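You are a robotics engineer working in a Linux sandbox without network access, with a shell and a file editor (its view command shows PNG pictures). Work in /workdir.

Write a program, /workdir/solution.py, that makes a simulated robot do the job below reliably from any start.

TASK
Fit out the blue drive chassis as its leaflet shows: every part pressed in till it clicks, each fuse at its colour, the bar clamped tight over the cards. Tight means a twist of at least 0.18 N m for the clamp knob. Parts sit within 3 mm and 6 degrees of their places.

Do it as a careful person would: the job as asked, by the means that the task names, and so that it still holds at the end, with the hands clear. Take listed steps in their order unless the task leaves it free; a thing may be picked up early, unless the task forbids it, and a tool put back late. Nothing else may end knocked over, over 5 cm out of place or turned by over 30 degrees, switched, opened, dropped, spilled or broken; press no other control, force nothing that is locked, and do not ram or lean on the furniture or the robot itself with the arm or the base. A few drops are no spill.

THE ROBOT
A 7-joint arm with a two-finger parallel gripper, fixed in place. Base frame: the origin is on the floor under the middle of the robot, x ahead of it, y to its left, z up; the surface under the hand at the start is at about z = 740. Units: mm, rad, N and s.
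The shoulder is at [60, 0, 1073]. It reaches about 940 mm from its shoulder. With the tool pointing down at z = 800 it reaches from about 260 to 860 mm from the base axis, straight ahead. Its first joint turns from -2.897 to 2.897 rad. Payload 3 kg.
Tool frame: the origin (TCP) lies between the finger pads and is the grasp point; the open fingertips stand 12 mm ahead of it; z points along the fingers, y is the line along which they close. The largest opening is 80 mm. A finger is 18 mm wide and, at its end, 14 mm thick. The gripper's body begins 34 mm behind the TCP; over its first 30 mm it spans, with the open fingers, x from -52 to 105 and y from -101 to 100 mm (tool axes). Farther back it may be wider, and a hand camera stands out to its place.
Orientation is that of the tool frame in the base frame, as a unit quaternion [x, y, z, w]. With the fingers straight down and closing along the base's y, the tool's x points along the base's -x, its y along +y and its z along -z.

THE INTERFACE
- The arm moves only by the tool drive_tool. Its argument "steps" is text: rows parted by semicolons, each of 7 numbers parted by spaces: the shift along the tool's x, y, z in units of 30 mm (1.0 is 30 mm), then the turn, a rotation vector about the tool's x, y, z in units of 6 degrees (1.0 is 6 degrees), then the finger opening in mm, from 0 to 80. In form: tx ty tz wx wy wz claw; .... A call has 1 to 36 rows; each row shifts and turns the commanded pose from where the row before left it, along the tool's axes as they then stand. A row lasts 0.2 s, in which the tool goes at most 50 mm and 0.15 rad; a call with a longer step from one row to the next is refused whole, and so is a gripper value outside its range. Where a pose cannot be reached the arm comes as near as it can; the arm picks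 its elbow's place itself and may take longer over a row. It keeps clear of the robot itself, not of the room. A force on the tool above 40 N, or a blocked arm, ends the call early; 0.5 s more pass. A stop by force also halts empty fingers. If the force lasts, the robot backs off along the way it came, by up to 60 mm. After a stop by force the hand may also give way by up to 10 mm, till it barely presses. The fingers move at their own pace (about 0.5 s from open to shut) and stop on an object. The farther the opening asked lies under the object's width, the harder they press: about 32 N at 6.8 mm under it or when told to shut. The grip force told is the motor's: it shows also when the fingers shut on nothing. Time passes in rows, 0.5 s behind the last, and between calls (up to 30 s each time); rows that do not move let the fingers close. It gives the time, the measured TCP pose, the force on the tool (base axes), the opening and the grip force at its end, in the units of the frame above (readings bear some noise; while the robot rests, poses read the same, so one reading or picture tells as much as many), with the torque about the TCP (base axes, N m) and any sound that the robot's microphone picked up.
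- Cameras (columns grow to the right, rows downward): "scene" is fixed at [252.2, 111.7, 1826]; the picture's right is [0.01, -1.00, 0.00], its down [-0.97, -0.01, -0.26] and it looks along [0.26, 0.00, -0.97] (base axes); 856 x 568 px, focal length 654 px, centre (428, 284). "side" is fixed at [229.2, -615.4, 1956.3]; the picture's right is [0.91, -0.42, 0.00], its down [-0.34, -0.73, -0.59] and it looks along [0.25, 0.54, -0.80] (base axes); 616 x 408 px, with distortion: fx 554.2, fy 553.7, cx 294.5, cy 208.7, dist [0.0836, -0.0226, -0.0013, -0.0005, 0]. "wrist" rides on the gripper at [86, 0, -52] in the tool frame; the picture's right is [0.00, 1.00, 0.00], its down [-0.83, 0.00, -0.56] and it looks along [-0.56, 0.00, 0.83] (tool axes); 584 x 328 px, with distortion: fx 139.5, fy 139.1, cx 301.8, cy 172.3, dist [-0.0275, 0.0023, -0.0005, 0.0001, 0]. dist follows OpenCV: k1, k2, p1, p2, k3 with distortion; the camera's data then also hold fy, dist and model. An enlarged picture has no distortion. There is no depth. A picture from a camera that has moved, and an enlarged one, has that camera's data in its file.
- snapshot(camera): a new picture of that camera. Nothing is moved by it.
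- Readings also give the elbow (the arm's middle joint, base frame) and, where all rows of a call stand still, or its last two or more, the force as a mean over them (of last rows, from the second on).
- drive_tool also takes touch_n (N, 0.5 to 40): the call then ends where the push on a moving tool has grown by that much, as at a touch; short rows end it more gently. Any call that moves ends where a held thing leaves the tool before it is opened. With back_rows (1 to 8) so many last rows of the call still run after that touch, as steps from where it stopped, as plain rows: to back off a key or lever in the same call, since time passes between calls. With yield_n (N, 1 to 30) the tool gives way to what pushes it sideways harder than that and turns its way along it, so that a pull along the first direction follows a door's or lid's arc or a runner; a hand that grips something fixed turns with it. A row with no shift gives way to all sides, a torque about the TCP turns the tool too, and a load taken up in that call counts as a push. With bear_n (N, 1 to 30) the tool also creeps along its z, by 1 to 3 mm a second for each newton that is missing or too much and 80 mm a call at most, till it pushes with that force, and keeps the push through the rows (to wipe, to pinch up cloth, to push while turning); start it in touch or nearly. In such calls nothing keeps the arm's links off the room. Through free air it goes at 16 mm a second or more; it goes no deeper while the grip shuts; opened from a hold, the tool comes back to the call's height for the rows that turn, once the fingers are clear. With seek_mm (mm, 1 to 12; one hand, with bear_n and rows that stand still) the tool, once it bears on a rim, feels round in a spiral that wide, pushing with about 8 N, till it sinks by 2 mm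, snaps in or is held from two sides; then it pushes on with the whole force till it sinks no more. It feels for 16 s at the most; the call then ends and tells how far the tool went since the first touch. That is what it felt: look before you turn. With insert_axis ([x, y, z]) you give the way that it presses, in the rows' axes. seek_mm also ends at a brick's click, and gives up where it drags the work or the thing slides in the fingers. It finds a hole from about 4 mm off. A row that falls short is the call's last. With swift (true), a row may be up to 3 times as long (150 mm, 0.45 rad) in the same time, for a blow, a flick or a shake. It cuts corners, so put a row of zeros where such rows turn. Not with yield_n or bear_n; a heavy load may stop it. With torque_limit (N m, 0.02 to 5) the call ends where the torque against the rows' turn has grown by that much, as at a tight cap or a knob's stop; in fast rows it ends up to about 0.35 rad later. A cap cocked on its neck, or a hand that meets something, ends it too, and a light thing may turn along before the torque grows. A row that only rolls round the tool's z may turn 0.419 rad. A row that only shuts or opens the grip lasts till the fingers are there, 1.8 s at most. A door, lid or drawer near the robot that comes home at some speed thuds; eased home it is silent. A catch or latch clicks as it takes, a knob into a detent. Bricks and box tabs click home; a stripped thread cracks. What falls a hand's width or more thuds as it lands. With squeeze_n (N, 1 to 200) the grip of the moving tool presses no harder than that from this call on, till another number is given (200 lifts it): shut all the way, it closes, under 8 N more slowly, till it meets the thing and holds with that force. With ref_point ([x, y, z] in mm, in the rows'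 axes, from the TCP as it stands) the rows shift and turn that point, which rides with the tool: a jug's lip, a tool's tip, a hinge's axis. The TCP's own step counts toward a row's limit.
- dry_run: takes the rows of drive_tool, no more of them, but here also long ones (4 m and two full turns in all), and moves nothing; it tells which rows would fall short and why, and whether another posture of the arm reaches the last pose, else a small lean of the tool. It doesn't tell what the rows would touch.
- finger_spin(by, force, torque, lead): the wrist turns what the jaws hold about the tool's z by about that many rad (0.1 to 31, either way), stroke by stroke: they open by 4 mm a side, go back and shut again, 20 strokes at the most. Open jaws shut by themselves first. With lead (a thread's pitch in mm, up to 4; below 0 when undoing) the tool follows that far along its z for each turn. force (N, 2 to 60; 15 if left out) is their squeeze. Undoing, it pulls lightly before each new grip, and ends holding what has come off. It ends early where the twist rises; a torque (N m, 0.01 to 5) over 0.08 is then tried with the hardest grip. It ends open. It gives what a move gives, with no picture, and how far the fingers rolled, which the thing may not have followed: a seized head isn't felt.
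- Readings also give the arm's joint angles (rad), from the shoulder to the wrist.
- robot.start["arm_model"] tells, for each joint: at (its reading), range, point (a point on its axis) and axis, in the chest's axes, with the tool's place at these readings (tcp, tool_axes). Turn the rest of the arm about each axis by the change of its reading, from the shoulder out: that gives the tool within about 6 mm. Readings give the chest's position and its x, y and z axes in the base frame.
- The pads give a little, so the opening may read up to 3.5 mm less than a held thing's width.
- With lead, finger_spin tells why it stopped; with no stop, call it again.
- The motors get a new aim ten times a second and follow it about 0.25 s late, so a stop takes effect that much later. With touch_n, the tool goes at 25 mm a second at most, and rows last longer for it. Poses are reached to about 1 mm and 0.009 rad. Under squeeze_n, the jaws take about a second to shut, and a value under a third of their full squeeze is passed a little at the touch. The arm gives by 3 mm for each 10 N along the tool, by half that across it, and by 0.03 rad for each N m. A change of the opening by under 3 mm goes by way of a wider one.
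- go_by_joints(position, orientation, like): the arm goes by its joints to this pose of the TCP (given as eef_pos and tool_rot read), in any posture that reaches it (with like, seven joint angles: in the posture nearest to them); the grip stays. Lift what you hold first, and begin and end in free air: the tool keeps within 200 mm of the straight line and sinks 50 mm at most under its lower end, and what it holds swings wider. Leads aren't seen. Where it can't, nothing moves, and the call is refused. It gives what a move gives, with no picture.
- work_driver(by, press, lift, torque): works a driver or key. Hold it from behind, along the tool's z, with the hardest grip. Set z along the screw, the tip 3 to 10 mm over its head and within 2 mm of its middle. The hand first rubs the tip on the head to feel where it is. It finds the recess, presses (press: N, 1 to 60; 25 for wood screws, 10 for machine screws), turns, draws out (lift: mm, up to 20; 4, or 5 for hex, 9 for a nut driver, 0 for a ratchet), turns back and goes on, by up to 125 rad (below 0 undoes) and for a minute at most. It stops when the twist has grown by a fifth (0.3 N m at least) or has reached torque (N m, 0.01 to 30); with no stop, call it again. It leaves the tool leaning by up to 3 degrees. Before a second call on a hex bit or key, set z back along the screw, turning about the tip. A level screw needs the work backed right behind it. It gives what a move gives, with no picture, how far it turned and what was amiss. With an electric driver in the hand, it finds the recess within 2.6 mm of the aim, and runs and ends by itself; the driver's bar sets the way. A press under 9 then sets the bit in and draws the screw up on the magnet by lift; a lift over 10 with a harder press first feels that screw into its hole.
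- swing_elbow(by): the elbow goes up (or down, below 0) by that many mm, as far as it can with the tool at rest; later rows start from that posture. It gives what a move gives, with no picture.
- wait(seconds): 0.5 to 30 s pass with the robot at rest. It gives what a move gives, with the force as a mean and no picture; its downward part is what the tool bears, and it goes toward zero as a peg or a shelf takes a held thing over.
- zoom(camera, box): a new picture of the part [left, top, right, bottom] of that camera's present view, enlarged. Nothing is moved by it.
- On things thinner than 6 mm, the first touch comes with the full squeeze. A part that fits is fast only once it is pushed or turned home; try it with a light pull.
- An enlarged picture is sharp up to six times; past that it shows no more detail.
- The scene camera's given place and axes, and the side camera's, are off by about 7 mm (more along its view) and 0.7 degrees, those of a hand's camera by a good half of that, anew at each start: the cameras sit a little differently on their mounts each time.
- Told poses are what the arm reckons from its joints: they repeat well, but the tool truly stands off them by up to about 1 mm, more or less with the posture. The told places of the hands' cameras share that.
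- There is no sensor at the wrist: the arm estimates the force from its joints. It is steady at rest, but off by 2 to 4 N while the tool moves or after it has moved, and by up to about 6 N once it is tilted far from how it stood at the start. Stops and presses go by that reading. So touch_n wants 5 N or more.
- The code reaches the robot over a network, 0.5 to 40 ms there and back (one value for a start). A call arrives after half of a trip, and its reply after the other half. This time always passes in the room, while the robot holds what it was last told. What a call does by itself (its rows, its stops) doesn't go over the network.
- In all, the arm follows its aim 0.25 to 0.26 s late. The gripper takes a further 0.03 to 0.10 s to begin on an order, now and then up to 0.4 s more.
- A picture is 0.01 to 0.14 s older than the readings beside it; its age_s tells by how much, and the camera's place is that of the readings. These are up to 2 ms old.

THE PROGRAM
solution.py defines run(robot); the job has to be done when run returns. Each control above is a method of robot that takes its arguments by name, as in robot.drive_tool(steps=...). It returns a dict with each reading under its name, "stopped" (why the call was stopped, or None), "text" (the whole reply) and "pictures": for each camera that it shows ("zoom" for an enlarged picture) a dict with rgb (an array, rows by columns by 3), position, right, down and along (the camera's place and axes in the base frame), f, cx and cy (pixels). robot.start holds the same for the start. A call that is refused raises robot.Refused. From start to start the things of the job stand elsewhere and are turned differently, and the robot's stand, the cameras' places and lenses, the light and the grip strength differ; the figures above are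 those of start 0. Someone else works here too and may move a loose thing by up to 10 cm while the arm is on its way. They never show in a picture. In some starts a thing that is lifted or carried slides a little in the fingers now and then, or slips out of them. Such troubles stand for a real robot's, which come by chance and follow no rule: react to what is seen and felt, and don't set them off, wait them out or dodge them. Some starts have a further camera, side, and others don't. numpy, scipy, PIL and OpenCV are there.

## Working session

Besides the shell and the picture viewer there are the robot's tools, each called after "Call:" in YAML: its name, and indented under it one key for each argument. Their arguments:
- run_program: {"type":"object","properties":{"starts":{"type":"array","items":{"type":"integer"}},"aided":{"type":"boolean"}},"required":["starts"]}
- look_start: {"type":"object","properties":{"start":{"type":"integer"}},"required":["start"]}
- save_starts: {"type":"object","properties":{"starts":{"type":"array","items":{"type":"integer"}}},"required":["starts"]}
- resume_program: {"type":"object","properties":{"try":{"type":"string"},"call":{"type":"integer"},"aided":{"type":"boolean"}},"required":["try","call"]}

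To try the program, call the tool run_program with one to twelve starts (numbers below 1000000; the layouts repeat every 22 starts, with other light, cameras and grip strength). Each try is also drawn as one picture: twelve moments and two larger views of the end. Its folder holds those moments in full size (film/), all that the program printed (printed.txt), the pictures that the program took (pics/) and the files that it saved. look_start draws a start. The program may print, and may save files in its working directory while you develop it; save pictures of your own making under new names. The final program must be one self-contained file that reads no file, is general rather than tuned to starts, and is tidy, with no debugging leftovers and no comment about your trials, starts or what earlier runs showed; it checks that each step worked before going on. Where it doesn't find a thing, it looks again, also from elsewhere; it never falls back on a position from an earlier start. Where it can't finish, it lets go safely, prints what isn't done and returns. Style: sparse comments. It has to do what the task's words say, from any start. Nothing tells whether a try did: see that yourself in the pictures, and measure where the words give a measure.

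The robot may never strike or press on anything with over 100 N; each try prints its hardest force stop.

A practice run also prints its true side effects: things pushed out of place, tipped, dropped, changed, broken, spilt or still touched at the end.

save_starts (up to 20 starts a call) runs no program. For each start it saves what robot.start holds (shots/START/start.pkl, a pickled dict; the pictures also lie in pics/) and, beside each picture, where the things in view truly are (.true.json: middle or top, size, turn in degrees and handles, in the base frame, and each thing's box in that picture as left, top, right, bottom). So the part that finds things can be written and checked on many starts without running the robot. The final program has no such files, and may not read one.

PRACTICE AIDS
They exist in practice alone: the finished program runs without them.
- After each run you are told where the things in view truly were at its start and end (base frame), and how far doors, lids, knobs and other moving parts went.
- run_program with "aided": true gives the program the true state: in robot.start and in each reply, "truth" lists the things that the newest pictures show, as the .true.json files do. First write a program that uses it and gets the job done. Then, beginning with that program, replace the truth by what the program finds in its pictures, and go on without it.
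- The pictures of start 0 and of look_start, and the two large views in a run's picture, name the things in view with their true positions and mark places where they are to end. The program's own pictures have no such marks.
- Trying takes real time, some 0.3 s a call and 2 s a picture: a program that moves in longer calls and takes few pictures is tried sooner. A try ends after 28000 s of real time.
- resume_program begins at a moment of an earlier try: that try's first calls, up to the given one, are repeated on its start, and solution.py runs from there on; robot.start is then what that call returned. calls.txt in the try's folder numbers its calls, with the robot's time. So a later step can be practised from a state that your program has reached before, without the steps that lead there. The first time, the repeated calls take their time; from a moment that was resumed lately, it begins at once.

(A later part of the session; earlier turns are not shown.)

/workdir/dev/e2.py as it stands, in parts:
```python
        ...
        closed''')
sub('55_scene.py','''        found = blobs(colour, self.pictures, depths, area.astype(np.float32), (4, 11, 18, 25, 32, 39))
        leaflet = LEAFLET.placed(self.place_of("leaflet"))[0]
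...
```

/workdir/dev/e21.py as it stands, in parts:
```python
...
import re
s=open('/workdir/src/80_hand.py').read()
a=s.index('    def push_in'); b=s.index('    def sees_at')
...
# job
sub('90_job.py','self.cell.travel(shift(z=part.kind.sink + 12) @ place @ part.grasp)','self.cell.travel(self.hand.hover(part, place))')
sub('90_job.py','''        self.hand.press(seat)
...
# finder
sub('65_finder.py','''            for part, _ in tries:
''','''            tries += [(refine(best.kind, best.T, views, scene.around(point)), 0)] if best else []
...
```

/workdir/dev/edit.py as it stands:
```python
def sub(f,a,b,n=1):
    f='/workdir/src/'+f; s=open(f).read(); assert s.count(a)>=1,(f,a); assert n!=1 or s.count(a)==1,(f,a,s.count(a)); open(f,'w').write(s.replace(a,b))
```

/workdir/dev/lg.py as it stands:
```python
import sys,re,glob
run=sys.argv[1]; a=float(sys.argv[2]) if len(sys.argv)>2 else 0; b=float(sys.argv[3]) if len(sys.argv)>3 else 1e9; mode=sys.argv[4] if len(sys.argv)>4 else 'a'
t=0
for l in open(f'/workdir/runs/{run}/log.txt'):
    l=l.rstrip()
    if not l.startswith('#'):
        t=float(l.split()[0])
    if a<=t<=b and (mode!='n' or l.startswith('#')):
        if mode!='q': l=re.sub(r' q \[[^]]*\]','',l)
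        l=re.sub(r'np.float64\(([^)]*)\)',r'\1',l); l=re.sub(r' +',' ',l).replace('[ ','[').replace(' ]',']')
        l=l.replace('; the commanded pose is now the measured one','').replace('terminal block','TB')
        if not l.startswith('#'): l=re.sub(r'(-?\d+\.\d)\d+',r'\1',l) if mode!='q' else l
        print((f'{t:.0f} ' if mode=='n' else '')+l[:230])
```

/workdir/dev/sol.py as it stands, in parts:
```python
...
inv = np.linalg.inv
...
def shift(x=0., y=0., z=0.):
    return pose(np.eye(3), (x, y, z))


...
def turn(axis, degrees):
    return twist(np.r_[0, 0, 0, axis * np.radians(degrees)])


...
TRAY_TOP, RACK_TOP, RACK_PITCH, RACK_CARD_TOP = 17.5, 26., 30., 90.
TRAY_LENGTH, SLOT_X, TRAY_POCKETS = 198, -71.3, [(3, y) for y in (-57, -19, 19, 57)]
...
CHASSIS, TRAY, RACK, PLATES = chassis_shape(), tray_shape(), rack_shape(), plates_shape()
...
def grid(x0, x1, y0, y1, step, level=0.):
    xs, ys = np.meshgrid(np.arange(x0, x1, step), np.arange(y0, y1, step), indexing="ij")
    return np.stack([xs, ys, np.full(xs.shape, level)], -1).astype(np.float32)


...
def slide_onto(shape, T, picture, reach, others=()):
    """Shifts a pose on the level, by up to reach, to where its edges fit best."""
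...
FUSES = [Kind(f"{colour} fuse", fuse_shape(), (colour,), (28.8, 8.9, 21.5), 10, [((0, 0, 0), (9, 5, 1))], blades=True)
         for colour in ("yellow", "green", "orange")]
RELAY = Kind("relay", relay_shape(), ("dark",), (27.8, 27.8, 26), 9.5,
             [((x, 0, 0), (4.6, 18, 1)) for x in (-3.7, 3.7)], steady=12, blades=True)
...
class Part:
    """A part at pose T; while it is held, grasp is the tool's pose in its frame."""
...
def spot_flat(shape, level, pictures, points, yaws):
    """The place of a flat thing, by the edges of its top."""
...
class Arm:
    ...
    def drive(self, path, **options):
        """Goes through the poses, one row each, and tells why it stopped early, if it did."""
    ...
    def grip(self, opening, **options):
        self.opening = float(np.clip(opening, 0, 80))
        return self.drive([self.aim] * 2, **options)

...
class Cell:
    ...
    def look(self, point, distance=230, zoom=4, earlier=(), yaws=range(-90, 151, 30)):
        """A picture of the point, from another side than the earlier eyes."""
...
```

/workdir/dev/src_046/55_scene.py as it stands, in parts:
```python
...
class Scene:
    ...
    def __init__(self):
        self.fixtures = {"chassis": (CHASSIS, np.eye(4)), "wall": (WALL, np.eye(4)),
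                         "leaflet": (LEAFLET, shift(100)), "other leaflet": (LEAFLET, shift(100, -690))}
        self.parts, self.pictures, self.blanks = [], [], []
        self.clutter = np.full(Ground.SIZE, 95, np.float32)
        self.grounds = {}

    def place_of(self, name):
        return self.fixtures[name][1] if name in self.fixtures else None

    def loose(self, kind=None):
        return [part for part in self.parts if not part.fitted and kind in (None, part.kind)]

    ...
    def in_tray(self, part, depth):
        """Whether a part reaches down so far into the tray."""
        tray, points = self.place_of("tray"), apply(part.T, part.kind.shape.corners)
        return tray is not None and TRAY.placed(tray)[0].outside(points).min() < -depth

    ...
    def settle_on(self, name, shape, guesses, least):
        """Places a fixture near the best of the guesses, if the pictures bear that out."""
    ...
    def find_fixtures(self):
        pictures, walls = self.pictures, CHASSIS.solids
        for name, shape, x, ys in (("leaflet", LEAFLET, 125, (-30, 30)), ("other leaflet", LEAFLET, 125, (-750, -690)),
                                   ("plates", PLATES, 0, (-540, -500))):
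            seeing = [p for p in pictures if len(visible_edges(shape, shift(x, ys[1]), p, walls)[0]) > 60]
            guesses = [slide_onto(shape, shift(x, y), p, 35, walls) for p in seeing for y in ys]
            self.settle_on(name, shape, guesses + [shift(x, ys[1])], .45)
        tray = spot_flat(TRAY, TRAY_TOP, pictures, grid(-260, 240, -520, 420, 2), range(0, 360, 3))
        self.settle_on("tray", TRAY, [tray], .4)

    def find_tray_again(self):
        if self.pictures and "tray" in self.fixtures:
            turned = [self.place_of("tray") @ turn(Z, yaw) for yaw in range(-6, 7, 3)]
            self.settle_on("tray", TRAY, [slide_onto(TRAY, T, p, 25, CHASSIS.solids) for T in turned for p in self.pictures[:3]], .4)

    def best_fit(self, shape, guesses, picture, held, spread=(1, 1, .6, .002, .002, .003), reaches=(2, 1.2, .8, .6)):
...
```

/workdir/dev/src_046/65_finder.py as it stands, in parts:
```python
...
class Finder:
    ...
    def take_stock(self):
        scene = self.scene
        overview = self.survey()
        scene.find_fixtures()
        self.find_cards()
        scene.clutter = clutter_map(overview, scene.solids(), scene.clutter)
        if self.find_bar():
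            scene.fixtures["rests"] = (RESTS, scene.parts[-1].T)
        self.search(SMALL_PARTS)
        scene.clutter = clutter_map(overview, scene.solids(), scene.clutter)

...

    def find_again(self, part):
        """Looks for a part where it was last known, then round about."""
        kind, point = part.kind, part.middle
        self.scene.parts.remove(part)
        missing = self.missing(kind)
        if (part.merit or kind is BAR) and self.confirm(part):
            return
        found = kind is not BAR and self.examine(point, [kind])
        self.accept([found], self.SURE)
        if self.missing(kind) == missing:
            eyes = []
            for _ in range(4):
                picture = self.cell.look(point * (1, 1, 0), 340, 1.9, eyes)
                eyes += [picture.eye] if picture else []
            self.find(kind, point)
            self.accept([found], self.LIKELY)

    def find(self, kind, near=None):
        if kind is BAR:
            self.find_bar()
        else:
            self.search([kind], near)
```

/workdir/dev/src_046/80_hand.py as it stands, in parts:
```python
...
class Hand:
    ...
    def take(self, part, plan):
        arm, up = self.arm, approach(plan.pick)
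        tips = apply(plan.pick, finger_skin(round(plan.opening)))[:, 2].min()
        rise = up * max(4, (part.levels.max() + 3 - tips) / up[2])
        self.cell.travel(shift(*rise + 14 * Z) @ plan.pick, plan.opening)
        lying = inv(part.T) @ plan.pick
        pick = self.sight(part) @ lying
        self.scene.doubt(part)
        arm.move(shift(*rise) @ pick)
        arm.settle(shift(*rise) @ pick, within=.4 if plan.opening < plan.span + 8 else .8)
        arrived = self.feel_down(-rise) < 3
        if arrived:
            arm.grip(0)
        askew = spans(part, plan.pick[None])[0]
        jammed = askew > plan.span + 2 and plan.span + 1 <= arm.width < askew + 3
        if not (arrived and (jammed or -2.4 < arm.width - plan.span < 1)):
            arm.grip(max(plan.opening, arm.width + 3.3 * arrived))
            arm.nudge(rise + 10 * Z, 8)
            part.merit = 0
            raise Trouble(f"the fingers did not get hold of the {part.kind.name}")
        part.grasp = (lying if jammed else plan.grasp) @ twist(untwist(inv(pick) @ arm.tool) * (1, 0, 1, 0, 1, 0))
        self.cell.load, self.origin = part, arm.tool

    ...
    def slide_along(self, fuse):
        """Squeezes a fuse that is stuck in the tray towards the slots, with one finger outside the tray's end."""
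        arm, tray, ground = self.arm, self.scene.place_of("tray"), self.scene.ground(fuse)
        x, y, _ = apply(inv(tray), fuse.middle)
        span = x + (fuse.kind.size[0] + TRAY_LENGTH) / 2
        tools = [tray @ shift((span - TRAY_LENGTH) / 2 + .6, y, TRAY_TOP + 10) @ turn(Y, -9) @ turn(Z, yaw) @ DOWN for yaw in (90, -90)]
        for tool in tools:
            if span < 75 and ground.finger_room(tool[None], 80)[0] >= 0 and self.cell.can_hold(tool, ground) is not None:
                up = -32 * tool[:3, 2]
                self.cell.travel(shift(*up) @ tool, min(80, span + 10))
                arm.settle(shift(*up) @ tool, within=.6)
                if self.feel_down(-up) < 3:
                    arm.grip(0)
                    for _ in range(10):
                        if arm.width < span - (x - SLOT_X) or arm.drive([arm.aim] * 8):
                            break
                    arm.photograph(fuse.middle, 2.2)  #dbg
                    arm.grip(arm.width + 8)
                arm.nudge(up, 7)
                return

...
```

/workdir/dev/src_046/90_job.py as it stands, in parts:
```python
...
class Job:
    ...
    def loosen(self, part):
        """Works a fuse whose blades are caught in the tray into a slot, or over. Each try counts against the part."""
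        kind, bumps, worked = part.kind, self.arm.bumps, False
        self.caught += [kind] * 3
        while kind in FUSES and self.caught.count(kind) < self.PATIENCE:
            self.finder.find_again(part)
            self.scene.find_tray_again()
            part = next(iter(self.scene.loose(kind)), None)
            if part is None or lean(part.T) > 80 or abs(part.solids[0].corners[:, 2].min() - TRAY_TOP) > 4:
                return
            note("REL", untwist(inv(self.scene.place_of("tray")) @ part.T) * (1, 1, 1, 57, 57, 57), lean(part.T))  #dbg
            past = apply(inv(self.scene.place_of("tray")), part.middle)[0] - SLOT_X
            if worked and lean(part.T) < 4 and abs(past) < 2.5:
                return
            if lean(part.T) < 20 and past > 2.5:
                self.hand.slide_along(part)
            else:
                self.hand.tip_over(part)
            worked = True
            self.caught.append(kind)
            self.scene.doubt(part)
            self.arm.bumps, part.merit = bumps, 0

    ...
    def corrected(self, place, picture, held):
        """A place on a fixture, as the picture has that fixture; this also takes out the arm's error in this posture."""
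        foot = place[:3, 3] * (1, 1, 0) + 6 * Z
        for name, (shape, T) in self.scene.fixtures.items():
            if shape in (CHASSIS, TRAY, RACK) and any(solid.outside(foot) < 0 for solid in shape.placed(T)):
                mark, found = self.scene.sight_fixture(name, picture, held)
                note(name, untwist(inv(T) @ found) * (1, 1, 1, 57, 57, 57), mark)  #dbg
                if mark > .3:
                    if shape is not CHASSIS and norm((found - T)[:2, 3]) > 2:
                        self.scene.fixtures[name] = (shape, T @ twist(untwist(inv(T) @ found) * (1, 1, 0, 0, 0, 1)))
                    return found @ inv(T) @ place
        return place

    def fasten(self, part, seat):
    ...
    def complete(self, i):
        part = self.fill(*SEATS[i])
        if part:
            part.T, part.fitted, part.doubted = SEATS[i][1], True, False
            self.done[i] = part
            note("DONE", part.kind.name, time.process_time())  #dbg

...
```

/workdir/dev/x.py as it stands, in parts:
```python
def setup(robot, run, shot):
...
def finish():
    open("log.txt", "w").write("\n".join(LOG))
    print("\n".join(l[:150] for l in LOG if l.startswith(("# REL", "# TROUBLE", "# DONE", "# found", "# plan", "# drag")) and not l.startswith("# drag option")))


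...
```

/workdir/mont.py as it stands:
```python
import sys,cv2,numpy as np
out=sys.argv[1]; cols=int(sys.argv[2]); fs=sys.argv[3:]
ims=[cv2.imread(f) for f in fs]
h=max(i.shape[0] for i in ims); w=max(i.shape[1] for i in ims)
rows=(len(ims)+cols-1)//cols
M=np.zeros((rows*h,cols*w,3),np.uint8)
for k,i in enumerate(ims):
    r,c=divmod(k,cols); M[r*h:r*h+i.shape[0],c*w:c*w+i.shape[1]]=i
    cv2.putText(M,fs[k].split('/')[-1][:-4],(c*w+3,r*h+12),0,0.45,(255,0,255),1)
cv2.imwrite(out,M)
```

View /workdir/runs/047_start95/film.png

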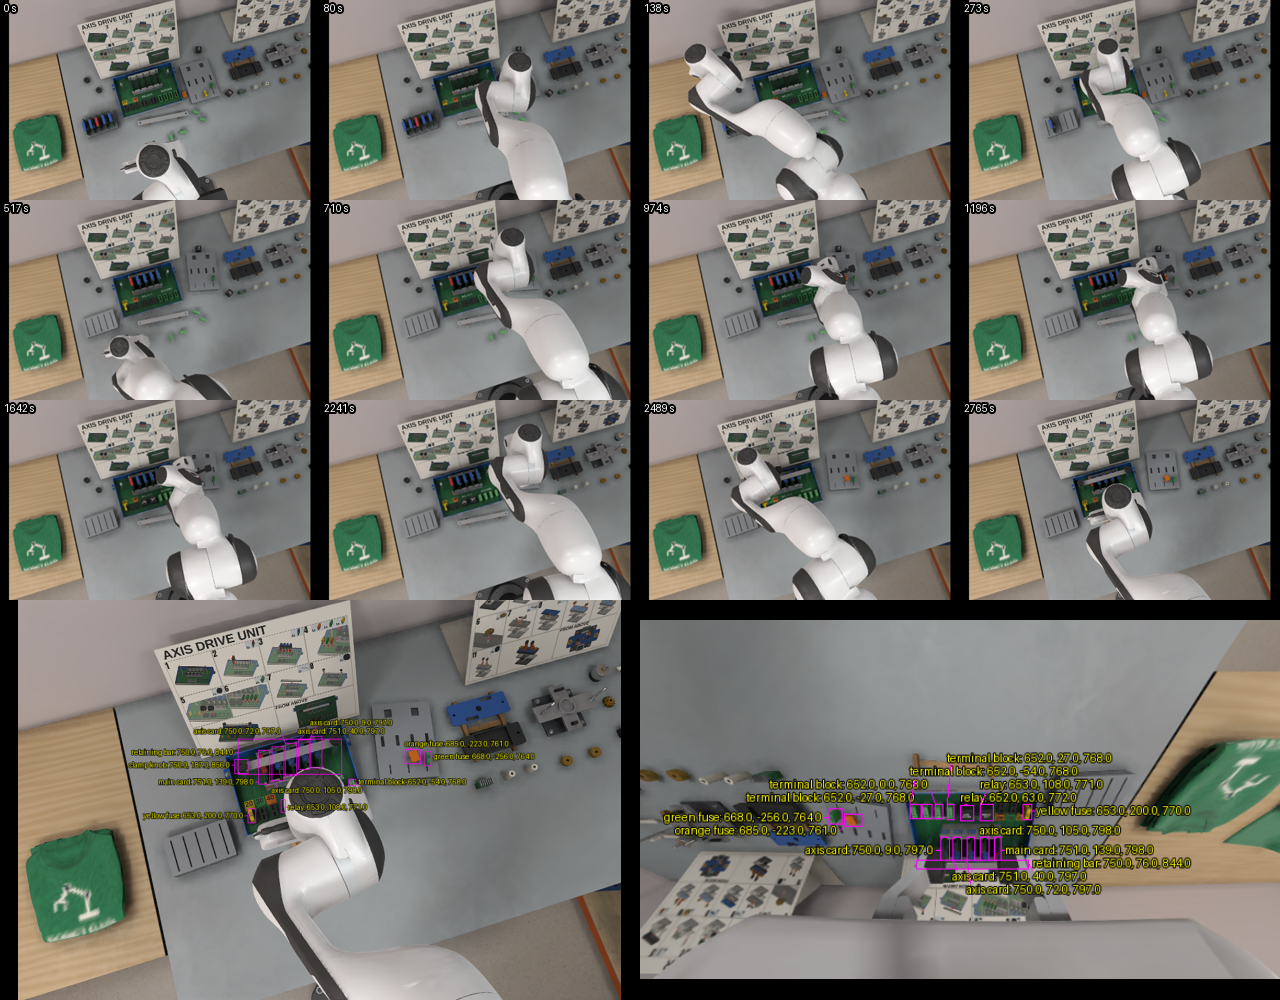

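```bash
cd /workdir; python3 dev/lg.py 047_start95 355 448 a | grep -v "# examine\|# confirm\|# spots" | cut -c1-210 | head -90
```

```text
355.5 [-68.4 -310.8 36.1] tilt [0.3 4.0] yaw 171.8 err [0.1 -0.3 0.2] F [-0.9, -0.2, -0.8] Tz -0.0 w 11.6 0.0
357.0 [-68.9 -310.1 63.7] tilt [0.3 3.9] yaw 171.8 err [-0.3 0.2 0.3] F [-0.9, -0.8, -1.5] Tz 0.0 w 11.6 0.1
358.9 [-136.3 -267.2 207.7] tilt [-0.1 -0.0] yaw 149.7 err [0.5 -0.1 0.2] F [-0.6, 0.2, -0.5] Tz -0.1 w 79.7 0.1
361.7 [-131.7 -332.7 172.1] tilt [0.1 0.0] yaw 90.0 err [-0.3 -0.3 0.9] F [-0.9, -0.6, 0.2] Tz 0.0 w 79.7 0.0
365.1 [-91.2 -248.7 171.8] tilt [-0.0 0.0] yaw -0.0 err [0.5 0.5 0.7] F [-0.3, -0.3, -0.3] Tz 0.0 w 79.7 0.0
# found green fuse [-69.03 -309.48 29.14] up [0. -0. 1.] yaw 171.6 merit 0.93
# tray [-26.63 -263.61 0.08 0.02 0.02 -0.33] 0.91
# REL [-42.13 -46.14 39.81 0.14 -0.3 171.05] 0.25
369.1 [-94.5 -309.0 59.6] tilt [-0.0 -9.0] yaw 89.3 err [0.1 0.2 0.4] F [0.5, 0.5, 0.3] Tz 0.0 w 79.7 0.0
371.1 [-89.3 -309.5 28.3] tilt [-0.0 -9.0] yaw 89.2 err [0.2 -0.2 0.5] F [0.6, -0.2, 0.8] Tz 0.1 w 79.7 0.0
375.2 [-90.7 -309.8 29.1] tilt [-0.2 -8.8] yaw 89.3 err [-1.1 -0.5 1.3] F [-1.0, -0.9, 2.6] Tz -0.0 w 0.0 21.3
376.7 [-90.9 -309.8 29.0] tilt [-0.1 -8.8] yaw 89.5 err [-1.3 -0.5 1.2] F [0.0, 0.5, 0.6] Tz 0.0 w 8.1 0.1
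378.2 [-95.0 -309.0 59.3] tilt [-0.1 -8.8] yaw 89.5 err [-0.4 0.1 -0.0] F [-1.0, -1.4, -0.6] Tz -0.0 w 8.1 0.1
380.2 [-61.0 -223.6 206.2] tilt [-0.0 0.2] yaw 90.0 err [0.1 0.0 0.0] F [-0.2, 0.4, -0.8] Tz -0.1 w 79.9 0.1
381.9 [-130.9 -331.0 169.6] tilt [-0.0 0.2] yaw 90.0 err [-0.5 0.2 -0.1] F [0.8, -0.3, -0.7] Tz -0.0 w 79.9 0.1
385.3 [-90.7 -248.0 169.9] tilt [0.0 -0.3] yaw -0.2 err [0.1 0.0 0.0] F [0.0, -0.6, -0.2] Tz -0.0 w 79.9 0.1
387.8 [27.1 -310.4 287.0] tilt [0.0 -0.3] yaw -0.0 err [-0.1 -0.2 -0.0] F [-1.6, 0.6, 0.0] Tz -0.0 w 79.9 0.0
389.7 [-167.1 -309.8 233.9] tilt [0.0 -0.3] yaw -0.2 err [-0.1 0.3 0.6] F [0.2, 1.2, -0.1] Tz -0.0 w 79.9 0.1
392.2 [-26.0 -200.4 233.3] tilt [-0.2 0.2] yaw -60.1 err [0.6 0.0 0.0] F [-0.9, 0.2, 0.2] Tz 0.1 w 79.9 0.1
396.6 [-26.1 -419.5 233.6] tilt [0.0 -0.1] yaw 59.7 err [-0.6 -0.2 0.3] F [-0.7, -0.6, -0.6] Tz -0.0 w 79.9 0.0
# found green fuse [-32.67 -330.41 28.97] up [-0. 0. 1.] yaw 159.22 merit 0.9
# tray [-2.65 -241.54 0.12 0. 0.03 6.07] 0.13
# REL [-5.66 -66.78 39.67 -0.03 0.34 158.73] 0.22
400.0 [18.3 -256.4 205.6] tilt [0.0 -0.] yaw 59.6 err [0.4 0.0 -0.4] F [-0.1, -0.3, -0.8] Tz -0.0 w 79.9 0.1
401.8 [-96.4 -318.5 170.2] tilt [0.0 -0.1] yaw 59.6 err [0.3 0.0 0.5] F [1.3, 0.0, -0.2] Tz -0.0 w 79.9 0.1
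405.1 [-20.8 -266.6 169.9] tilt [-0.1 0.0] yaw -30.1 err [0.0 -0.3 0.2] F [-0.1, 0.2, 0.4] Tz -0.1 w 79.9 0.0
# found green fuse [-32.65 -330.52 28.74] up [-0.01 -0. 1.] yaw 159.06 merit 0.92
# tray [-0.52 -277.78 0.17 0.02 0.05 -0.82] 0.09
# REL [-5.74 -66.91 39.44 -0.67 0.02 158.57] 0.45
407.6 [48.0 -373.8 205.6] tilt [-0.1 0.0] yaw -29.9 err [-0.3 0.2 -0.1] F [-0.5, -0.2, -0.7] Tz -0.1 w 79.9 0.0
409.4 [-82.8 -373.1 169.8] tilt [-0.1 0.0] yaw -29.9 err [0.1 0.9 0.3] F [0.7, -0.5, -0.4] Tz 0.1 w 79.9 0.0
411.3 [10.1 -280.8 169.2] tilt [-0.1 0.3] yaw -60.0 err [0.5 0.0 -0.2] F [-0.6, 0.2, 0.0] Tz 0.0 w 79.9 0.0
# found green fuse [-32.91 -330.74 28.62] up [-0.02 0.01 1.] yaw 159.66 merit 0.91
# tray [-44.71 -266.96 0.07 0.03 0.02 -6.6] 0.11
# REL [-6.07 -67.04 39.31 -1.38 0.69 159.15] 1.06
413.7 [16.1 -405.1 205.9] tilt [-0.1 0.3] yaw -60.0 err [-0.3 0.2 0.2] F [-1.7, -0.2, -0.6] Tz 0.0 w 79.9 0.0
415.5 [-97.9 -343.0 169.5] tilt [-0.1 0.0] yaw -60.1 err [0.2 0.2 0.1] F [0.1, -0.2, -0.4] Tz 0.0 w 79.9 0.1
419.0 [-20.5 -395.9 169.6] tilt [0. -0.0] yaw 30.0 err [-0.1 0.1 0.3] F [-0.4, -0.1, -0.6] Tz -0.1 w 79.9 0.1
# found green fuse [-33.07 -330.59 29.26] up [-0.01 -0. 1.] yaw 159.1 merit 0.94
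# tray [-2.91 -241.41 0.01 0.03 0.01 5.74] 0.1
# REL [-6.17 -66.98 39.95 -0.87 0.01 158.6] 0.59
421.5 [49.0 -288.4 206.2] tilt [0. -0.0] yaw 29.9 err [0.4 -0.1 -0.0] F [-1.3, -0.8, -0.4] Tz -0.0 w 79.9 0.0
423.2 [-82.8 -288.5 169.8] tilt [0. -0.0] yaw 29.9 err [-0.1 -0.2 -0.1] F [0.0, -0.7, -0.2] Tz -0.1 w 79.9 0.2
425.2 [10.5 -381.9 169.9] tilt [0.0 -0.] yaw 59.9 err [0.1 -1.0 -0.0] F [-0.6, 0.5, -0.6] Tz -0.0 w 79.9 0.0
# found green fuse [-32.65 -330.8 29.14] up [0.01 0.01 1.] yaw 159.77 merit 0.9
# tray [-1.69 -276.26 0.01 0.01 0.02 2.57] 0.07
# REL [-5.53 -67.15 39.83 0.72 0.56 159.27] 0.65
427.6 [18.6 -256.5 206.4] tilt [0.0 -0.] yaw 59.9 err [0.7 0.2 0.1] F [-1.0, -0.9, 0.3] Tz -0.0 w 79.9 0.0
429.4 [-96.7 -318.4 169.8] tilt [0.0 -0.] yaw 59.9 err [-0.0 0.5 -0.0] F [-0.8, -0.2, 0.6] Tz 0.0 w 79.9 0.0
432.9 [-20.5 -266.4 170.3] tilt [0.0 -0.2] yaw -30.1 err [0.2 0.2 0.4] F [-0.8, -0.3, -0.5] Tz -0.2 w 79.9 0.0
# found green fuse [-32.66 -330.47 28.83] up [-0.01 -0. 1.] yaw 159.14 merit 0.92
# tray [-1.62 -274.55 0.08 0.03 0.02 2.88] 0.08
# REL [-5.73 -66.86 39.52 -0.57 0.08 158.65] 0.38
435.4 [47.5 -374.3 205.2] tilt [0.0 -0.2] yaw -30.1 err [-0.8 -0.3 -0.6] F [-0.4, 0.4, -0.9] Tz -0.0 w 79.9 0.0
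437.2 [-83.0 -374.1 170.0] tilt [0.0 -0.2] yaw -30.1 err [-0.0 -0.1 0.4] F [-0.6, -0.4, -1.0] Tz 0.0 w 79.9 0.0
439.1 [10.0 -280.9 169.9] tilt [-0.1 -0.2] yaw -60.3 err [0.4 -0.1 0.4] F [0.0, -0.4, -0.1] Tz -0.1 w 79.9 0.1
# found green fuse [-33.03 -330.64 28.74] up [-0.02 0.01 1.] yaw 159.73 merit 0.91
# tray [-44.89 -266.65 0.1 0.02 0.02 -6.74] 0.12
# REL [-6.19 -66.93 39.44 -1.45 0.69 159.22] 1.11
441.5 [15.8 -405.3 206.0] tilt [0.0 -0.1] yaw -60.3 err [-0.5 -0.1 0.2] F [0.1, -0.3, 0.4] Tz 0.1 w 79.9 0.1
443.3 [-98.2 -343.1 169.7] tilt [-0.0 -0.0] yaw -60.3 err [0.0 0.0 0.2] F [0.1, -0.4, 0.1] Tz 0.0 w 79.9 0.2
446.9 [-20.6 -395.8 169.7] tilt [-0.1 0.0] yaw 29.6 err [-0.1 0.1 0.2] F [-0.2, -0.3, 0.2] Tz -0.0 w 79.9 0.1
# found green fuse [-33.06 -330.62 29.22] up [-0.01 -0. 1.] yaw 159.11 merit 0.94
# tray [-11.06 -242.89 0.07 0.04 0.02 4.68] 0.1
# REL [-6.15 -67.01 39.91 -0.74 0.01 158.62] 0.5
```

```bash
cd /workdir; grep -n "3[67][0-9]\.[0-9] s" runs/047_start95/calls.txt | head -30; python3 - <<'E'
import glob,re
fs=sorted(glob.glob('/workdir/runs/047_start95/pics/*_zoom.png'),key=lambda f:int(f.split('/')[-1].split('_')[0]))
print([(i,f.split('/')[-1]) for i,f in enumerate(fs)][68:84])
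E
python3 dev/lg.py 045_start73 0 690 a | grep -v "# examine\|# confirm\|# spots" | cut -c1-210 | head -24; grep -n "in hand.*green" runs/047_start95/log.txt | head
```

```text
270:270 361.7 s drive_tool
271:271 361.7 s zoom
272:272 365.1 s drive_tool
273:273 365.1 s zoom
274:274 369.1 s drive_tool
275:275 371.1 s drive_tool
276:276 375.2 s drive_tool
277:277 375.2 s zoom
278:278 376.7 s drive_tool
279:279 378.2 s drive_tool
1145:1145 1360.3 s drive_tool
1146:1146 1361.5 s swing_elbow
1147:1147 1361.5 s zoom
1148:1148 1362.2 s drive_tool
1149:1149 1363.7 s drive_tool
1150:1150 1364.9 s drive_tool
1151:1151 1366.2 s drive_tool
1152:1152 1367.1 s drive_tool
1153:1153 1367.1 s zoom
1154:1154 1374.3 s drive_tool
1155:1155 1374.3 s zoom
1156:1156 1375.2 s drive_tool
1157:1157 1376.2 s drive_tool
1158:1158 1376.9 s drive_tool
1159:1159 1378.0 s drive_tool
1160:1160 1379.5 s drive_tool
1978:1978 2362.6 s drive_tool
1979:1979 2366.7 s drive_tool
1980:1980 2367.8 s drive_tool
1981:1981 2368.9 s drive_tool
[(68, '308_zoom.png'), (69, '310_zoom.png'), (70, '314_zoom.png'), (71, '319_zoom.png'), (72, '321_zoom.png'), (73, '323_zoom.png'), (74, '325_zoom.png'), (75, '327_zoom.png'), (76, '329_zoom.png'), (77, '332_zoom.png'), (78, '334_zoom.png'), (79, '336_zoom.png'), (80, '338_zoom.png'), (81, '340_zoom.png'), (82, '342_zoom.png'), (83, '344_zoom.png')]
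594.7 [-133.8 -266.8 206.8] tilt [-0.1 0.0] yaw 150.0 err [0.9 0.4 0.1] F [-0.3, -1.8, 0.9] Tz -0.0 w 79.9 0.1
596.5 [-79.2 -374.6 170.] tilt [0.0 0.1] yaw 150.0 err [0.4 0.2 -0.3] F [-0.2, -0.9, 1.9] Tz 0.0 w 79.9 0.0
598.1 [-16.7 -266.6 170.3] tilt [0.0 0.1] yaw 150.0 err [0.8 0.6 -0.0] F [-2.2, -0.9, 1.6] Tz 0.0 w 79.9 0.0
# found green fuse [-67.94 -310.19 29.54] up [0.02 -0. 1.] yaw -7.56 merit 0.89
# tray [-25.73 -264.38 0.37 -0.1 -0.01 -0.24] 0.89
# REL [-42.18 -46.03 39.84 -0.02 -0.92 -7.28] 0.95
601.6 [-93.7 -309.7 58.9] tilt [-0.2 -8.8] yaw 89.9 err [-0.0 0.2 -0.6] F [-0.8, -1.1, 0.6] Tz 0.0 w 79.9 0.0
603.5 [-88.6 -309.9 27.4] tilt [-0.2 -8.8] yaw 89.9 err [0.0 0.0 -0.2] F [0.0, -0.6, 2.1] Tz 0.0 w 79.9 0.1
609.2 [-89.1 -310.3 28.6] tilt [-0.3 -8.1] yaw 89.8 err [-0.4 -0.3 0.9] F [1.7, -0.7, -1.4] Tz 0.1 w 71.3 38.9
611.4 [-89.3 -310.4 28.6] tilt [-0.2 -8.1] yaw 89.9 err [-0.6 -0.4 0.9] F [2.4, -1.2, 2.9] Tz 0.1 w 70.2 38.0
613.5 [-89.2 -310.2 28.6] tilt [-0.3 -8.2] yaw 90.0 err [-0.5 -0.2 0.9] F [-1.2, -1.1, 2.0] Tz 0.3 w 69.7 38.2
615.6 [-89.0 -310.4 28.6] tilt [-0.3 -8.2] yaw 89.8 err [-0.3 -0.4 0.9] F [0.8, -0.8, 4.7] Tz -0.3 w 69.4 38.1
617.9 [-89.2 -310.4 28.4] tilt [-0.2 -8.0] yaw 89.7 err [-0.5 -0.4 0.7] F [1.4, -0.5, 0.0] Tz 0.1 w 68.6 37.8
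620.0 [-89.1 -310.3 28.4] tilt [-0.3 -8.1] yaw 89.7 err [-0.4 -0.3 0.7] F [-1.4, -0.3, 7.1] Tz -0.3 w 68.3 37.8
622.2 [-89.1 -310.3 28.6] tilt [-0.1 -8.1] yaw 89.7 err [-0.4 -0.3 0.9] F [1.4, -2.4, -1.8] Tz 0.1 w 67.5 37.6
624.3 [-89.4 -310.5 28.6] tilt [-0.2 -8.1] yaw 89.9 err [-0.7 -0.5 0.9] F [-0.1, -1.8, 1.0] Tz -0.0 w 66.4 36.9
626.4 [-88.8 -310.3 29.0] tilt [-0.3 -8.5] yaw 90.0 err [-0.1 -0.3 1.3] F [-2.7, -3.0, 3.9] Tz -0.2 w 66.2 39.4
628.6 [-89.1 -310.3 28.4] tilt [-0.3 -8.1] yaw 89.8 err [-0.4 -0.3 0.7] F [0.5, -1.2, 0.1] Tz 0.1 w 65.3 37.2
630.7 [-89.6 -310.5 28.5] tilt [-0.2 -8.0] yaw 89.6 err [-0.9 -0.5 0.8] F [3.2, 3.6, 8.6] Tz 0.6 w 64.5 37.1
632.3 [-89.5 -310.4 28.6] tilt [-0.3 -8.1] yaw 89.7 err [-0.8 -0.4 0.9] F [-1.9, -0.6, 0.0] Tz -0.0 w 72.1 0.0
633.8 [-93.7 -310.2 59.4] tilt [-0.2 -8.7] yaw 89.7 err [-0.0 -0.3 0.1] F [-1.1, -0.9, 0.8] Tz -0.0 w 72.1 0.0
635.8 [-60.8 -224.5 206.4] tilt [-0.1 0.1] yaw 90.1 err [-0.4 -0.0 -0.1] F [-0.2, -1.7, 0.3] Tz -0.0 w 79.9 0.1
637.6 [-67.3 -349.1 170.1] tilt [-0.1 0.1] yaw 90.1 err [0.1 -0.4 -0.1] F [-0.7, -1.4, 1.0] Tz 0.0 w 79.9 0.0
640.2 [-117.6 -267.5 170.4] tilt [-0.2 -0.0] yaw 30.2 err [0.1 0.1 0.1] F [1.0, -0.7, 1.0] Tz -0.0 w 79.9 0.1
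301:# in hand 66 green fuse [-0.1  -0.01 -0.74  0.01 -8.53 -0.01] merit 0.53 moved 4.81
```

```bash
cd /workdir; cat zm.sh; python3 dev/lg.py 047_start95 335 356 a | cut -c1-220; ls runs/047_start95/pics | grep -E "^(2[89]|30)[0-9]_zoom.png" | tr '\n' ' '; python3 - <<'E'
import glob,subprocess
fs=sorted(glob.glob('/workdir/runs/047_start95/pics/*_zoom.png'))
fs.sort(key=lambda f:int(f.split('/')[-1].split('_')[0]))
print(len(fs)); 
E
python3 mont.py pics/a.png 3 $(ls runs/047_start95/pics/*_zoom.png | sort -t/ -k4 -n | sed -n '66,74p')
```

```text
#!/bin/bash
# zm.sh out cols run idx... (0-based order of zooms)
out=$1; cols=$2; P=$(ls -d runs/$3*)/pics; shift 3
A=($(ls $P/*zoom.png)); F=""; for i in "$@"; do F="$F ${A[$i]}"; done
rm -f pics/$out.png; python3 mont.py pics/$out.png $cols $F
335.5 [-55.2 123.8 42.4] tilt [0.3 0.5] yaw -0.2 err [1.7 0.2 4.5] F [-2.4, -2.2, 8.7] Tz -0.0 w 8.4 27.3 heard: snap
# pushed to 1.06 True
336.8 [-55.1 123.8 42.4] tilt [0.4 0.5] yaw -0.2 err [1.8 0.2 4.5] F [-0.2, -0.4, -0.4] Tz -0.0 w 11.3 0.0
338.1 [-56.6 124.1 61.9] tilt [0.3 0.5] yaw -0.2 err [0.3 0.6 0.0] F [-0.6, -0.2, -0.2] Tz -0.1 w 11.3 0.1
# DONE yellow fuse 37.53
# plan green fuse [-68.96 -311.18 29.42] cost 0.02 home True tilt 4.19 opening 20.9 [-0.61 0. -3.78]
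340.3 [-57.0 124.7 121.8] tilt [0.2 0.9] yaw -0.2 err [-0. 1.3 -0.0] F [0.0, -0.9, -1.0] Tz -0.0 w 11.3 0.1
346.6 [-68.7 -310.8 69.9] tilt [0.7 4.2] yaw 172.2 err [-0.2 0.3 -0.1] F [0.4, -0.6, -1.2] Tz -0.0 w 20.5 0.1
# sight 65 green fuse [0.19 -0.39 0.02 0.09 0.05 -0.36] 77 0.96
347.4 [-68.7 -310.8 56.7] tilt [0.7 4.2] yaw 172.0 err [-0.1 -0.0 0.6] F [-0.4, -0.3, -0.6] Tz -0.0 w 20.5 0.1
348.7 [-68.5 -310.8 36.2] tilt [0.6 4.2] yaw 172.2 err [0.0 0. -0.2] F [-0.5, -0.4, -0.3] Tz 0.0 w 20.5 0.1
349.8 [-68.5 -310.5 35.9] tilt [0.7 4.3] yaw 172.0 err [0.0 0.3 -0.5] F [0.9, -0.1, -0.7] Tz -0.1 w 8.4 27.8
351.2 [-68.5 -309.9 57.2] tilt [0.1 4.0] yaw 171.8 err [0.0 0.8 -1.2] F [-1.1, 0.3, -4.3] Tz 0.0 w 8.9 26.6
352.1 [-68.7 -310.2 57.4] tilt [0.2 4.0] yaw 171.8 err [-0.1 0.5 -1.0] F [-1.3, 0.5, -3.6] Tz 0.1 w 8.4 25.1
# in hand 66 green fuse [-0.1 -0.01 -0.74 0.01 -8.53 -0.01] merit 0.53 moved 4.81
# tray 0.83 0.08
354.6 [-68.5 -310.8 36.] tilt [0.4 3.9] yaw 171.8 err [-0. -0.3 0.1] F [-0.4, -0.3, -0.8] Tz 0.1 w 8.6 27.5
355.5 [-68.4 -310.8 36.1] tilt [0.3 4.0] yaw 171.8 err [0.1 -0.3 0.2] F [-0.9, -0.2, -0.8] Tz -0.0 w 11.6 0.0
280_zoom.png 294_zoom.png 300_zoom.png 306_zoom.png 308_zoom.png 360
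```

View /workdir/pics/a.png

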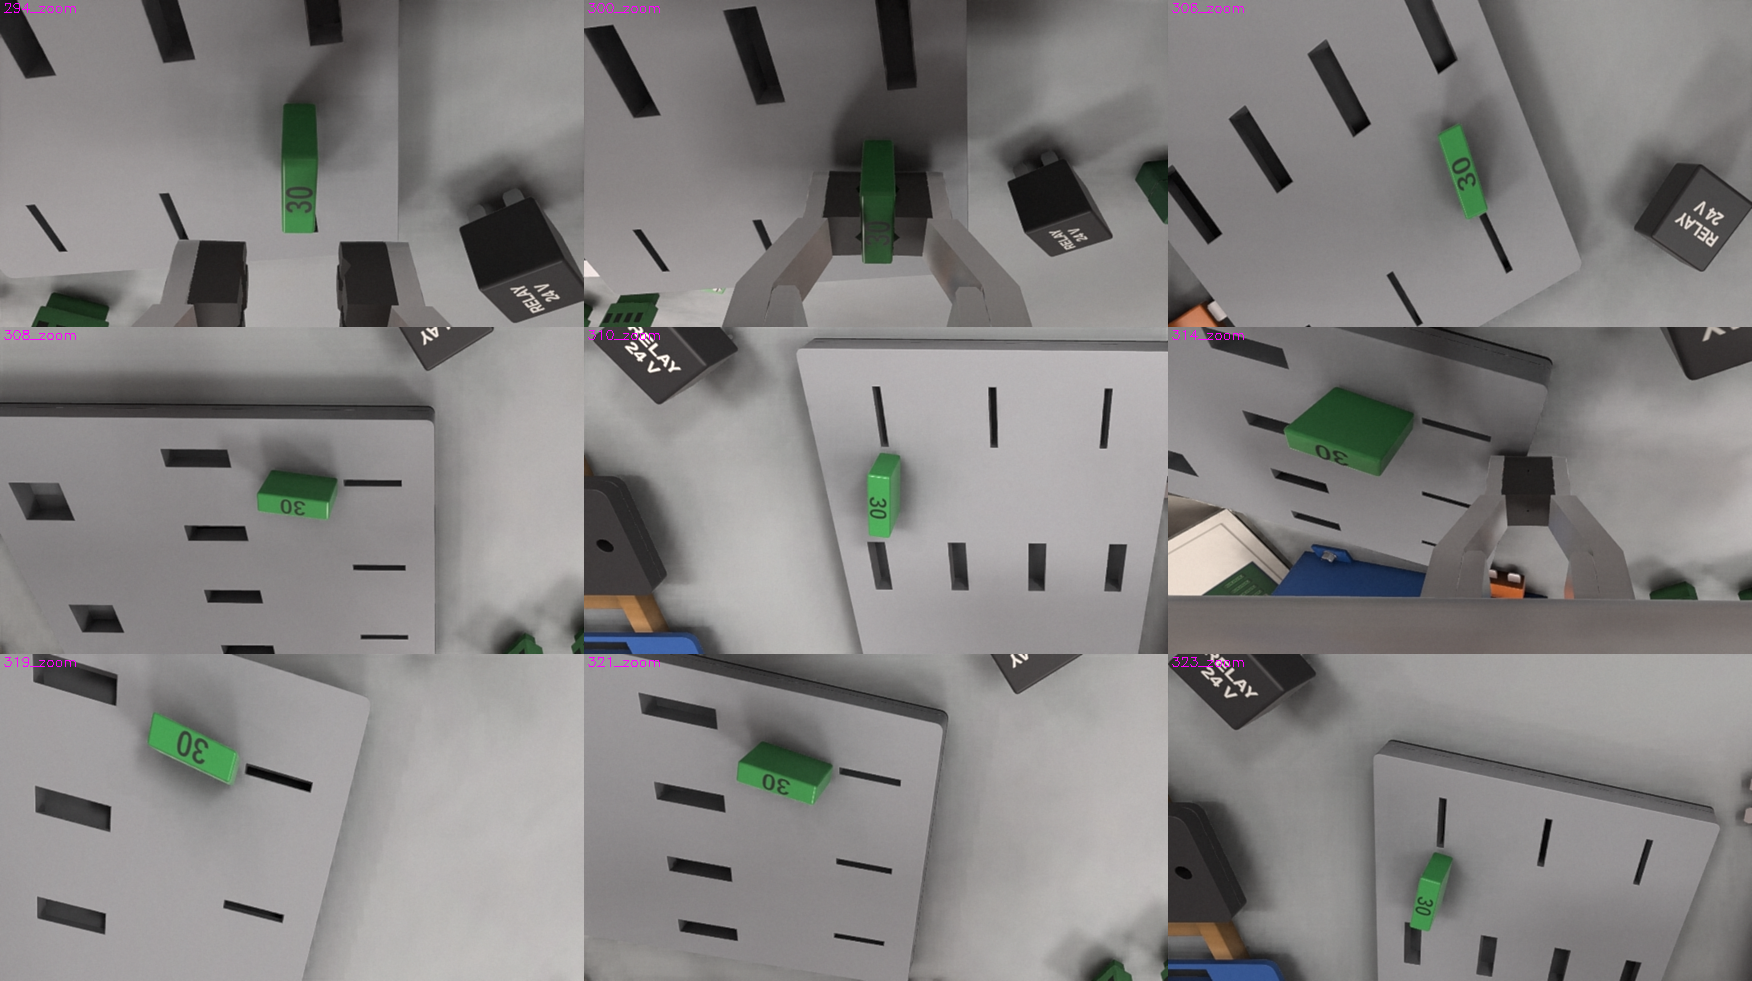

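```bash
cd /workdir; grep -n "def spot_flat" -A28 src/*.py | cut -d- -f3- | head -50; python3 - <<'E'
import sys; sys.path.insert(0,'dev')
from edit import sub
sub('55_scene.py','''        tray = spot_flat(TRAY, TRAY_TOP, pictures, grid(-260, 240, -520, 420, 2), range(0, 360, 3))
        self.settle_on("tray", TRAY, [tray], .4)

    def find_tray_again(self):
        if self.pictures and "tray" in self.fixtures:
            turned = [self.place_of("tray") @ turn(Z, yaw) for yaw in range(-6, 7, 3)]
            self.settle_on("tray", TRAY, [slide_onto(TRAY, T, p, 25, CHASSIS.solids) for T in turned for p in self.pictures[:3]], .4)
''','''        self.find_tray(grid(-260, 240, -520, 420, 2))

    def find_tray(self, area):
        self.settle_on("tray", TRAY, [spot_flat(TRAY, TRAY_TOP, self.pictures, area, range(0, 360, 3))], .4)
        self.tray_doubted = False
''')
sub('55_scene.py','''        self.grounds = {}
''','''        self.grounds, self.tray_doubted = {}, False
''')
sub('65_finder.py','''            eyes = []
            for _ in range(4):
                picture = self.cell.look(point * (1, 1, 0), 340, 1.9, eyes)
                eyes += [picture.eye] if picture else []
            self.find(kind, point)
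''','''            self.look_round(point, 4)
            self.find(kind, point)
''')
sub('65_finder.py','''    def find_again(self, part):
''','''    def look_round(self, point, count):
        eyes = []
        for _ in range(count):
            picture = self.cell.look(point * (1, 1, 0), 340, 1.9, eyes)
            eyes += [picture.eye] if picture else []

    def find_tray_again(self):
        point = self.scene.place_of("tray")[:3, 3] * (1, 1, 0)
        self.look_round(point, 3)
        if self.scene.pictures:
            self.scene.find_tray(grid(-230, 230, -230, 230, 2) + point)

    def find_again(self, part):
''')
sub('65_finder.py','''        scene = self.scene
        for part in scene.loose():
''','''        scene = self.scene
        if scene.tray_doubted:
            self.find_tray_again()
        for part in scene.loose():
''')
sub('90_job.py','''            self.finder.find_again(part)
            self.scene.find_tray_again()
''','''            self.finder.find_tray_again()
            self.finder.find_again(part)
''')
sub('90_job.py','''        while kind in FUSES and self.caught''','''        while kind in FUSES and self.scene.in_tray(part, 1) and self.caught''')
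sub('90_job.py','''                    return found @ inv(T) @ place
''','''                    return found @ inv(T) @ place
                self.scene.tray_doubted |= shape is TRAY
''')
sub('80_hand.py','''TRAY_TOP + 10) @ turn(Y, -9)''','''TRAY_TOP + 11) @ turn(Y, -11)''')
sub('80_hand.py','''                    arm.grip(0)
                    for _ in range(10):
                        if arm.width < span - (x - SLOT_X) or arm.drive([arm.aim] * 8):
                            break
''','''                    arm.grip(span)
                    for _ in range(16):
                        arm.opening = arm.width - 9
                        if arm.drive([arm.aim] * 6) or arm.width < max(span - (x - SLOT_X) + 1.5, arm.opening + 3):
                            break
''')
E
cat > dev/x1.py <<'E'


def run(robot):
    job, arm, sc = setup(robot, '047_start95', 7)
    sc.fixtures['tray'] = (TRAY, shift(-26.63, -263.61, .08) @ turn(Z, -.33))
    sc.parts = [p for i, p in job.done.items() if i < 6]
    job.done = {i: p for i, p in job.done.items() if i < 6}
    part = Part(FUSES[1], shift(-69.03, -309.48, 29.14 + 10.75) @ turn(Z, 171.6), .9)
    sc.parts.append(part)
    sc.parts.append(Part(FUSES[2], shift(-68.19, -169.65, 6.25) @ turn(Z, 121) @ turn(X, 90) @ shift(z=10.75), .9))
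    sc.parts.append(Part(RELAY, shift(-129, -381, 22.5 + 13) @ turn(Z, 31), .9))
    sc.clutter[:] = np.where(sc.clutter > 50, sc.clutter, 0)
    try:
        job.loosen(part)
        job.complete(6)
    except Exception: traceback.print_exc()
    finish()
E
sed -i 's/"# drag"))/"# drag", "# tray ["))/' dev/x_end.py
cat dev/x_end.py dev/x1.py > dev/x.py; ./build.sh dev dev/x.py; sed -n 262,270p runs/047_start95/calls.txt
```

```text
src/40_finding.py:22:def spot_flat(shape, level, pictures, points, yaws):
    """The place of a flat thing, by the edges of its top."""
    spots, along, first, second, _ = shape.samples
    on_top = spots[:, 2] > spots[:, 2].max() - .5

    def template(yaw, step):
        half = int(norm(spots, axis=1).max() / step) + 4
        patch = np.zeros((2 * half + 1, 2 * half + 1, 2), np.float32)
        i, j, _ = (apply(turn(Z, yaw), spots[on_top]) / step + half).round().astype(int).T
        x, y, _ = apply(turn(Z, yaw), along[on_top]).T
        np.add.at(patch, (i, j), -np.column_stack([x * x - y * y, 2 * x * y]))
        return cv2.GaussianBlur(patch, (0, 0), 1)

    edges = edge_map(pictures, points * (1, 1, 0) + level * Z)
    edges[CHASSIS.solids[2].outside(points * (1, 1, 0)) < 6] = 0
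    _, T = best_match(edges, template, points * (1, 1, 0), yaws)
    return shift(z=level - spots[:, 2].max()) @ T


def clue_maps(kind, point, picture, others):
    """Round a point of a picture: how well each pixel suits an outline, an inner edge or the inside."""
    half = int(norm(kind.shape.corners - kind.middle, axis=1).max()) + 28
    scale, centre = picture.scale(point), picture.project(point)
    pixels = (centre + scale * grid(-half, half + 1, -half, half + 1, 1)[..., :2]).astype(np.float32)
    blur = max(.45 * scale, .1)
    tone = sample(cv2.GaussianBlur(picture.smooth, (0, 0), blur), pixels)
    colour = cv2.morphologyEx(sample(cv2.GaussianBlur(picture.mask(*kind.colours), (0, 0), blur), pixels), cv2.MORPH_CLOSE, disc(3))
    rays = picture.rays(pixels)
    depth = first_hit([*others, *picture.hand], picture.eye, rays.reshape(-1, 3)).reshape(pixels.shape[:2])
2682 solution.py
262 351.2 s drive_tool
263 352.1 s drive_tool
264 352.1 s zoom
265 354.6 s drive_tool
266 355.5 s drive_tool
267 357.0 s drive_tool
268 358.9 s drive_tool
269 358.9 s zoom
270 361.7 s drive_tool
```

Call:
resume_program:
  try: "047_start95"
  call: 267

```text
start 95: the program ran to its end; ended at 686 s after 213 calls; force stops 1, the hardest at 40 N; side effects: none; picture: runs/048_start95/film.png
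truly, at the start (base frame, mm): retaining bar middle [556.0, 42.0, 756.0], turned -95.0 degrees; main card middle [616.0, 337.0, 788.0], turned -87.0 degrees; axis card middle [613.0, 394.0, 788.0], turned -87.0 degrees; axis card middle [619.0, 274.0, 788.0], turned -87.0 degrees; axis card middle [615.0, 364.0, 788.0], turned -87.0 degrees; axis card middle [618.0, 304.0, 788.0], turned -87.0 degrees; yellow fuse middle [610.0, -190.0, 763.0], turned -90.0 degrees; green fuse middle [640.0, -236.0, 764.0], turned -98.0 degrees; orange fuse middle [641.0, -99.0, 744.0], turned 31.0 degrees; relay middle [843.0, -237.0, 758.0], turned 164.0 degrees; relay middle [580.0, -306.0, 758.0], turned 31.0 degrees; terminal block middle [455.0, 32.0, 754.0], turned -88.0 degrees; terminal block middle [537.0, -119.0, 754.0], turned 145.0 degrees; terminal block middle [495.0, -139.0, 754.0], turned 149.0 degrees; terminal block middle [465.0, -27.0, 754.0], turned 177.0 degrees; clamp knob middle [783.0, 307.0, 748.0], turned 73.0 degrees
truly, at the end (base frame, mm): retaining bar middle [556.0, 42.0, 756.0], turned -95.0 degrees; main card middle [751.0, 140.0, 798.0], turned -90.0 degrees; axis card middle [750.0, 105.0, 798.0], turned -90.0 degrees; axis card middle [751.0, 40.0, 797.0], turned -90.0 degrees; axis card middle [750.0, 9.0, 797.0], turned -90.0 degrees; axis card middle [750.0, 73.0, 797.0], turned -90.0 degrees; yellow fuse middle [653.0, 200.0, 770.0], turned -90.0 degrees; green fuse middle [653.0, -314.0, 763.0], turned -141.0 degrees; orange fuse middle [641.0, -96.0, 744.0], turned 151.0 degrees; relay middle [860.0, -248.0, 758.0], turned 171.0 degrees; relay middle [580.0, -306.0, 758.0], turned 31.0 degrees; terminal block middle [455.0, 32.0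, 754.0], turned -88.0 degrees; terminal block middle [537.0, -119.0, 754.0], turned 145.0 degrees; terminal block middle [495.0, -139.0, 754.0], turned 149.0 degrees; terminal block middle [465.0, -27.0, 754.0], turned 177.0 degrees; clamp knob middle [783.0, 307.0, 748.0], turned 73.0 degrees
At 614 s the green fuse did not come free.
At 656 s the green fuse did not come free.
At 686 s the green fuse did not come free.
# tray [ -26.48 -263.48    0.02    0.06   -0.02   -0.29] 0.84
# found green fuse [ -68.95 -309.94   28.78] up [-0.01  0.01  1.  ] yaw 172.2 merit 0.93
# REL [-42.33 -46.53  39.57  -0.9    0.85 171.59] 0.8
# tray [ -12.27 -282.89   -0.06    0.02    0.02   -8.33] 0.83
# found green fuse [ -60.94 -322.69   28.56] up [-0.02  0.01  1.  ] yaw 164.55 merit 0.88
# REL [-42.53 -46.36  39.36  -1.34   0.57 172.02] 0.94
# tray [  -0.93 -304.21   -0.      0.01    0.01  -16.54] 0.83
# found green fuse [ -54.74 -336.69   28.73] up [-0.02  0.01  1.  ] yaw 156.4 merit 0.91
# REL [-42.45 -46.4   39.47  -1.49   0.9  172.13] 1.14
# tray [   6.23 -325.4    -0.08   -0.      0.01  -23.86] 0.84
# found green fuse [ -51.36 -350.67   28.53] up [-0.01  0.01  1.  ] yaw 148.82 merit 0.88
# REL [-42.45 -46.41  39.34  -0.77   0.7  171.9 ] 0.69
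# tray [  10.2  -347.48    0.05   -0.04   -0.04  -31.05] 0.84
# found green fuse [ -50.05 -365.63   28.57] up [-0.  0.  1.] yaw 140.69 merit 0.9
# REL [-42.14 -46.71  39.28  -0.33   0.3  171.01] 0.35
# tray [  11.25 -371.41    0.04   -0.01   -0.04  -40.92] 0.82
# found green fuse [ -51.22 -378.63   28.38] up [0.01 0.   1.  ] yaw -48.81 merit 0.92
# REL [-42.35 -46.53  39.12   0.06  -0.37  -7.63] 0.41
# tray [   5.32 -387.19    0.6    -0.01    0.03  -44.52] 0.44
# found green fuse [ -56.98 -389.26   36.53] up [-0.06  0.03  1.  ] yaw 127.24 merit 0.92
# plan green fuse [ -56.98 -389.26   36.53] cost 0.5 home True tilt 2.36 opening 20.9 [-0.61  0.   -3.78]
# tray [   7.3  -385.77    0.52    0.05   -0.02  -43.42] 0.45
# found green fuse [ -55.6  -388.85   36.45] up [-0.06  0.03  1.  ] yaw 127.87 merit 0.92
# TROUBLE the green fuse did not come free
# plan green fuse [ -55.6  -388.85   36.45] cost 0.46 home True tilt 3.67 opening 20.9 [-0.    0.   -2.75]
# tray [   7.39 -384.1     0.87   -0.08    0.06  -43.13] 0.57
# found green fuse [ -55.86 -388.48   36.19] up [-0.04  0.04  1.  ] yaw 127.98 merit 0.89
# TROUBLE the green fuse did not come free
# plan green fuse [ -55.86 -388.48   36.19] cost 1.82 home True tilt 3.14 opening 20.9 [ -8.     0.   -12.75]
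# TROUBLE the green fuse did not come free
```

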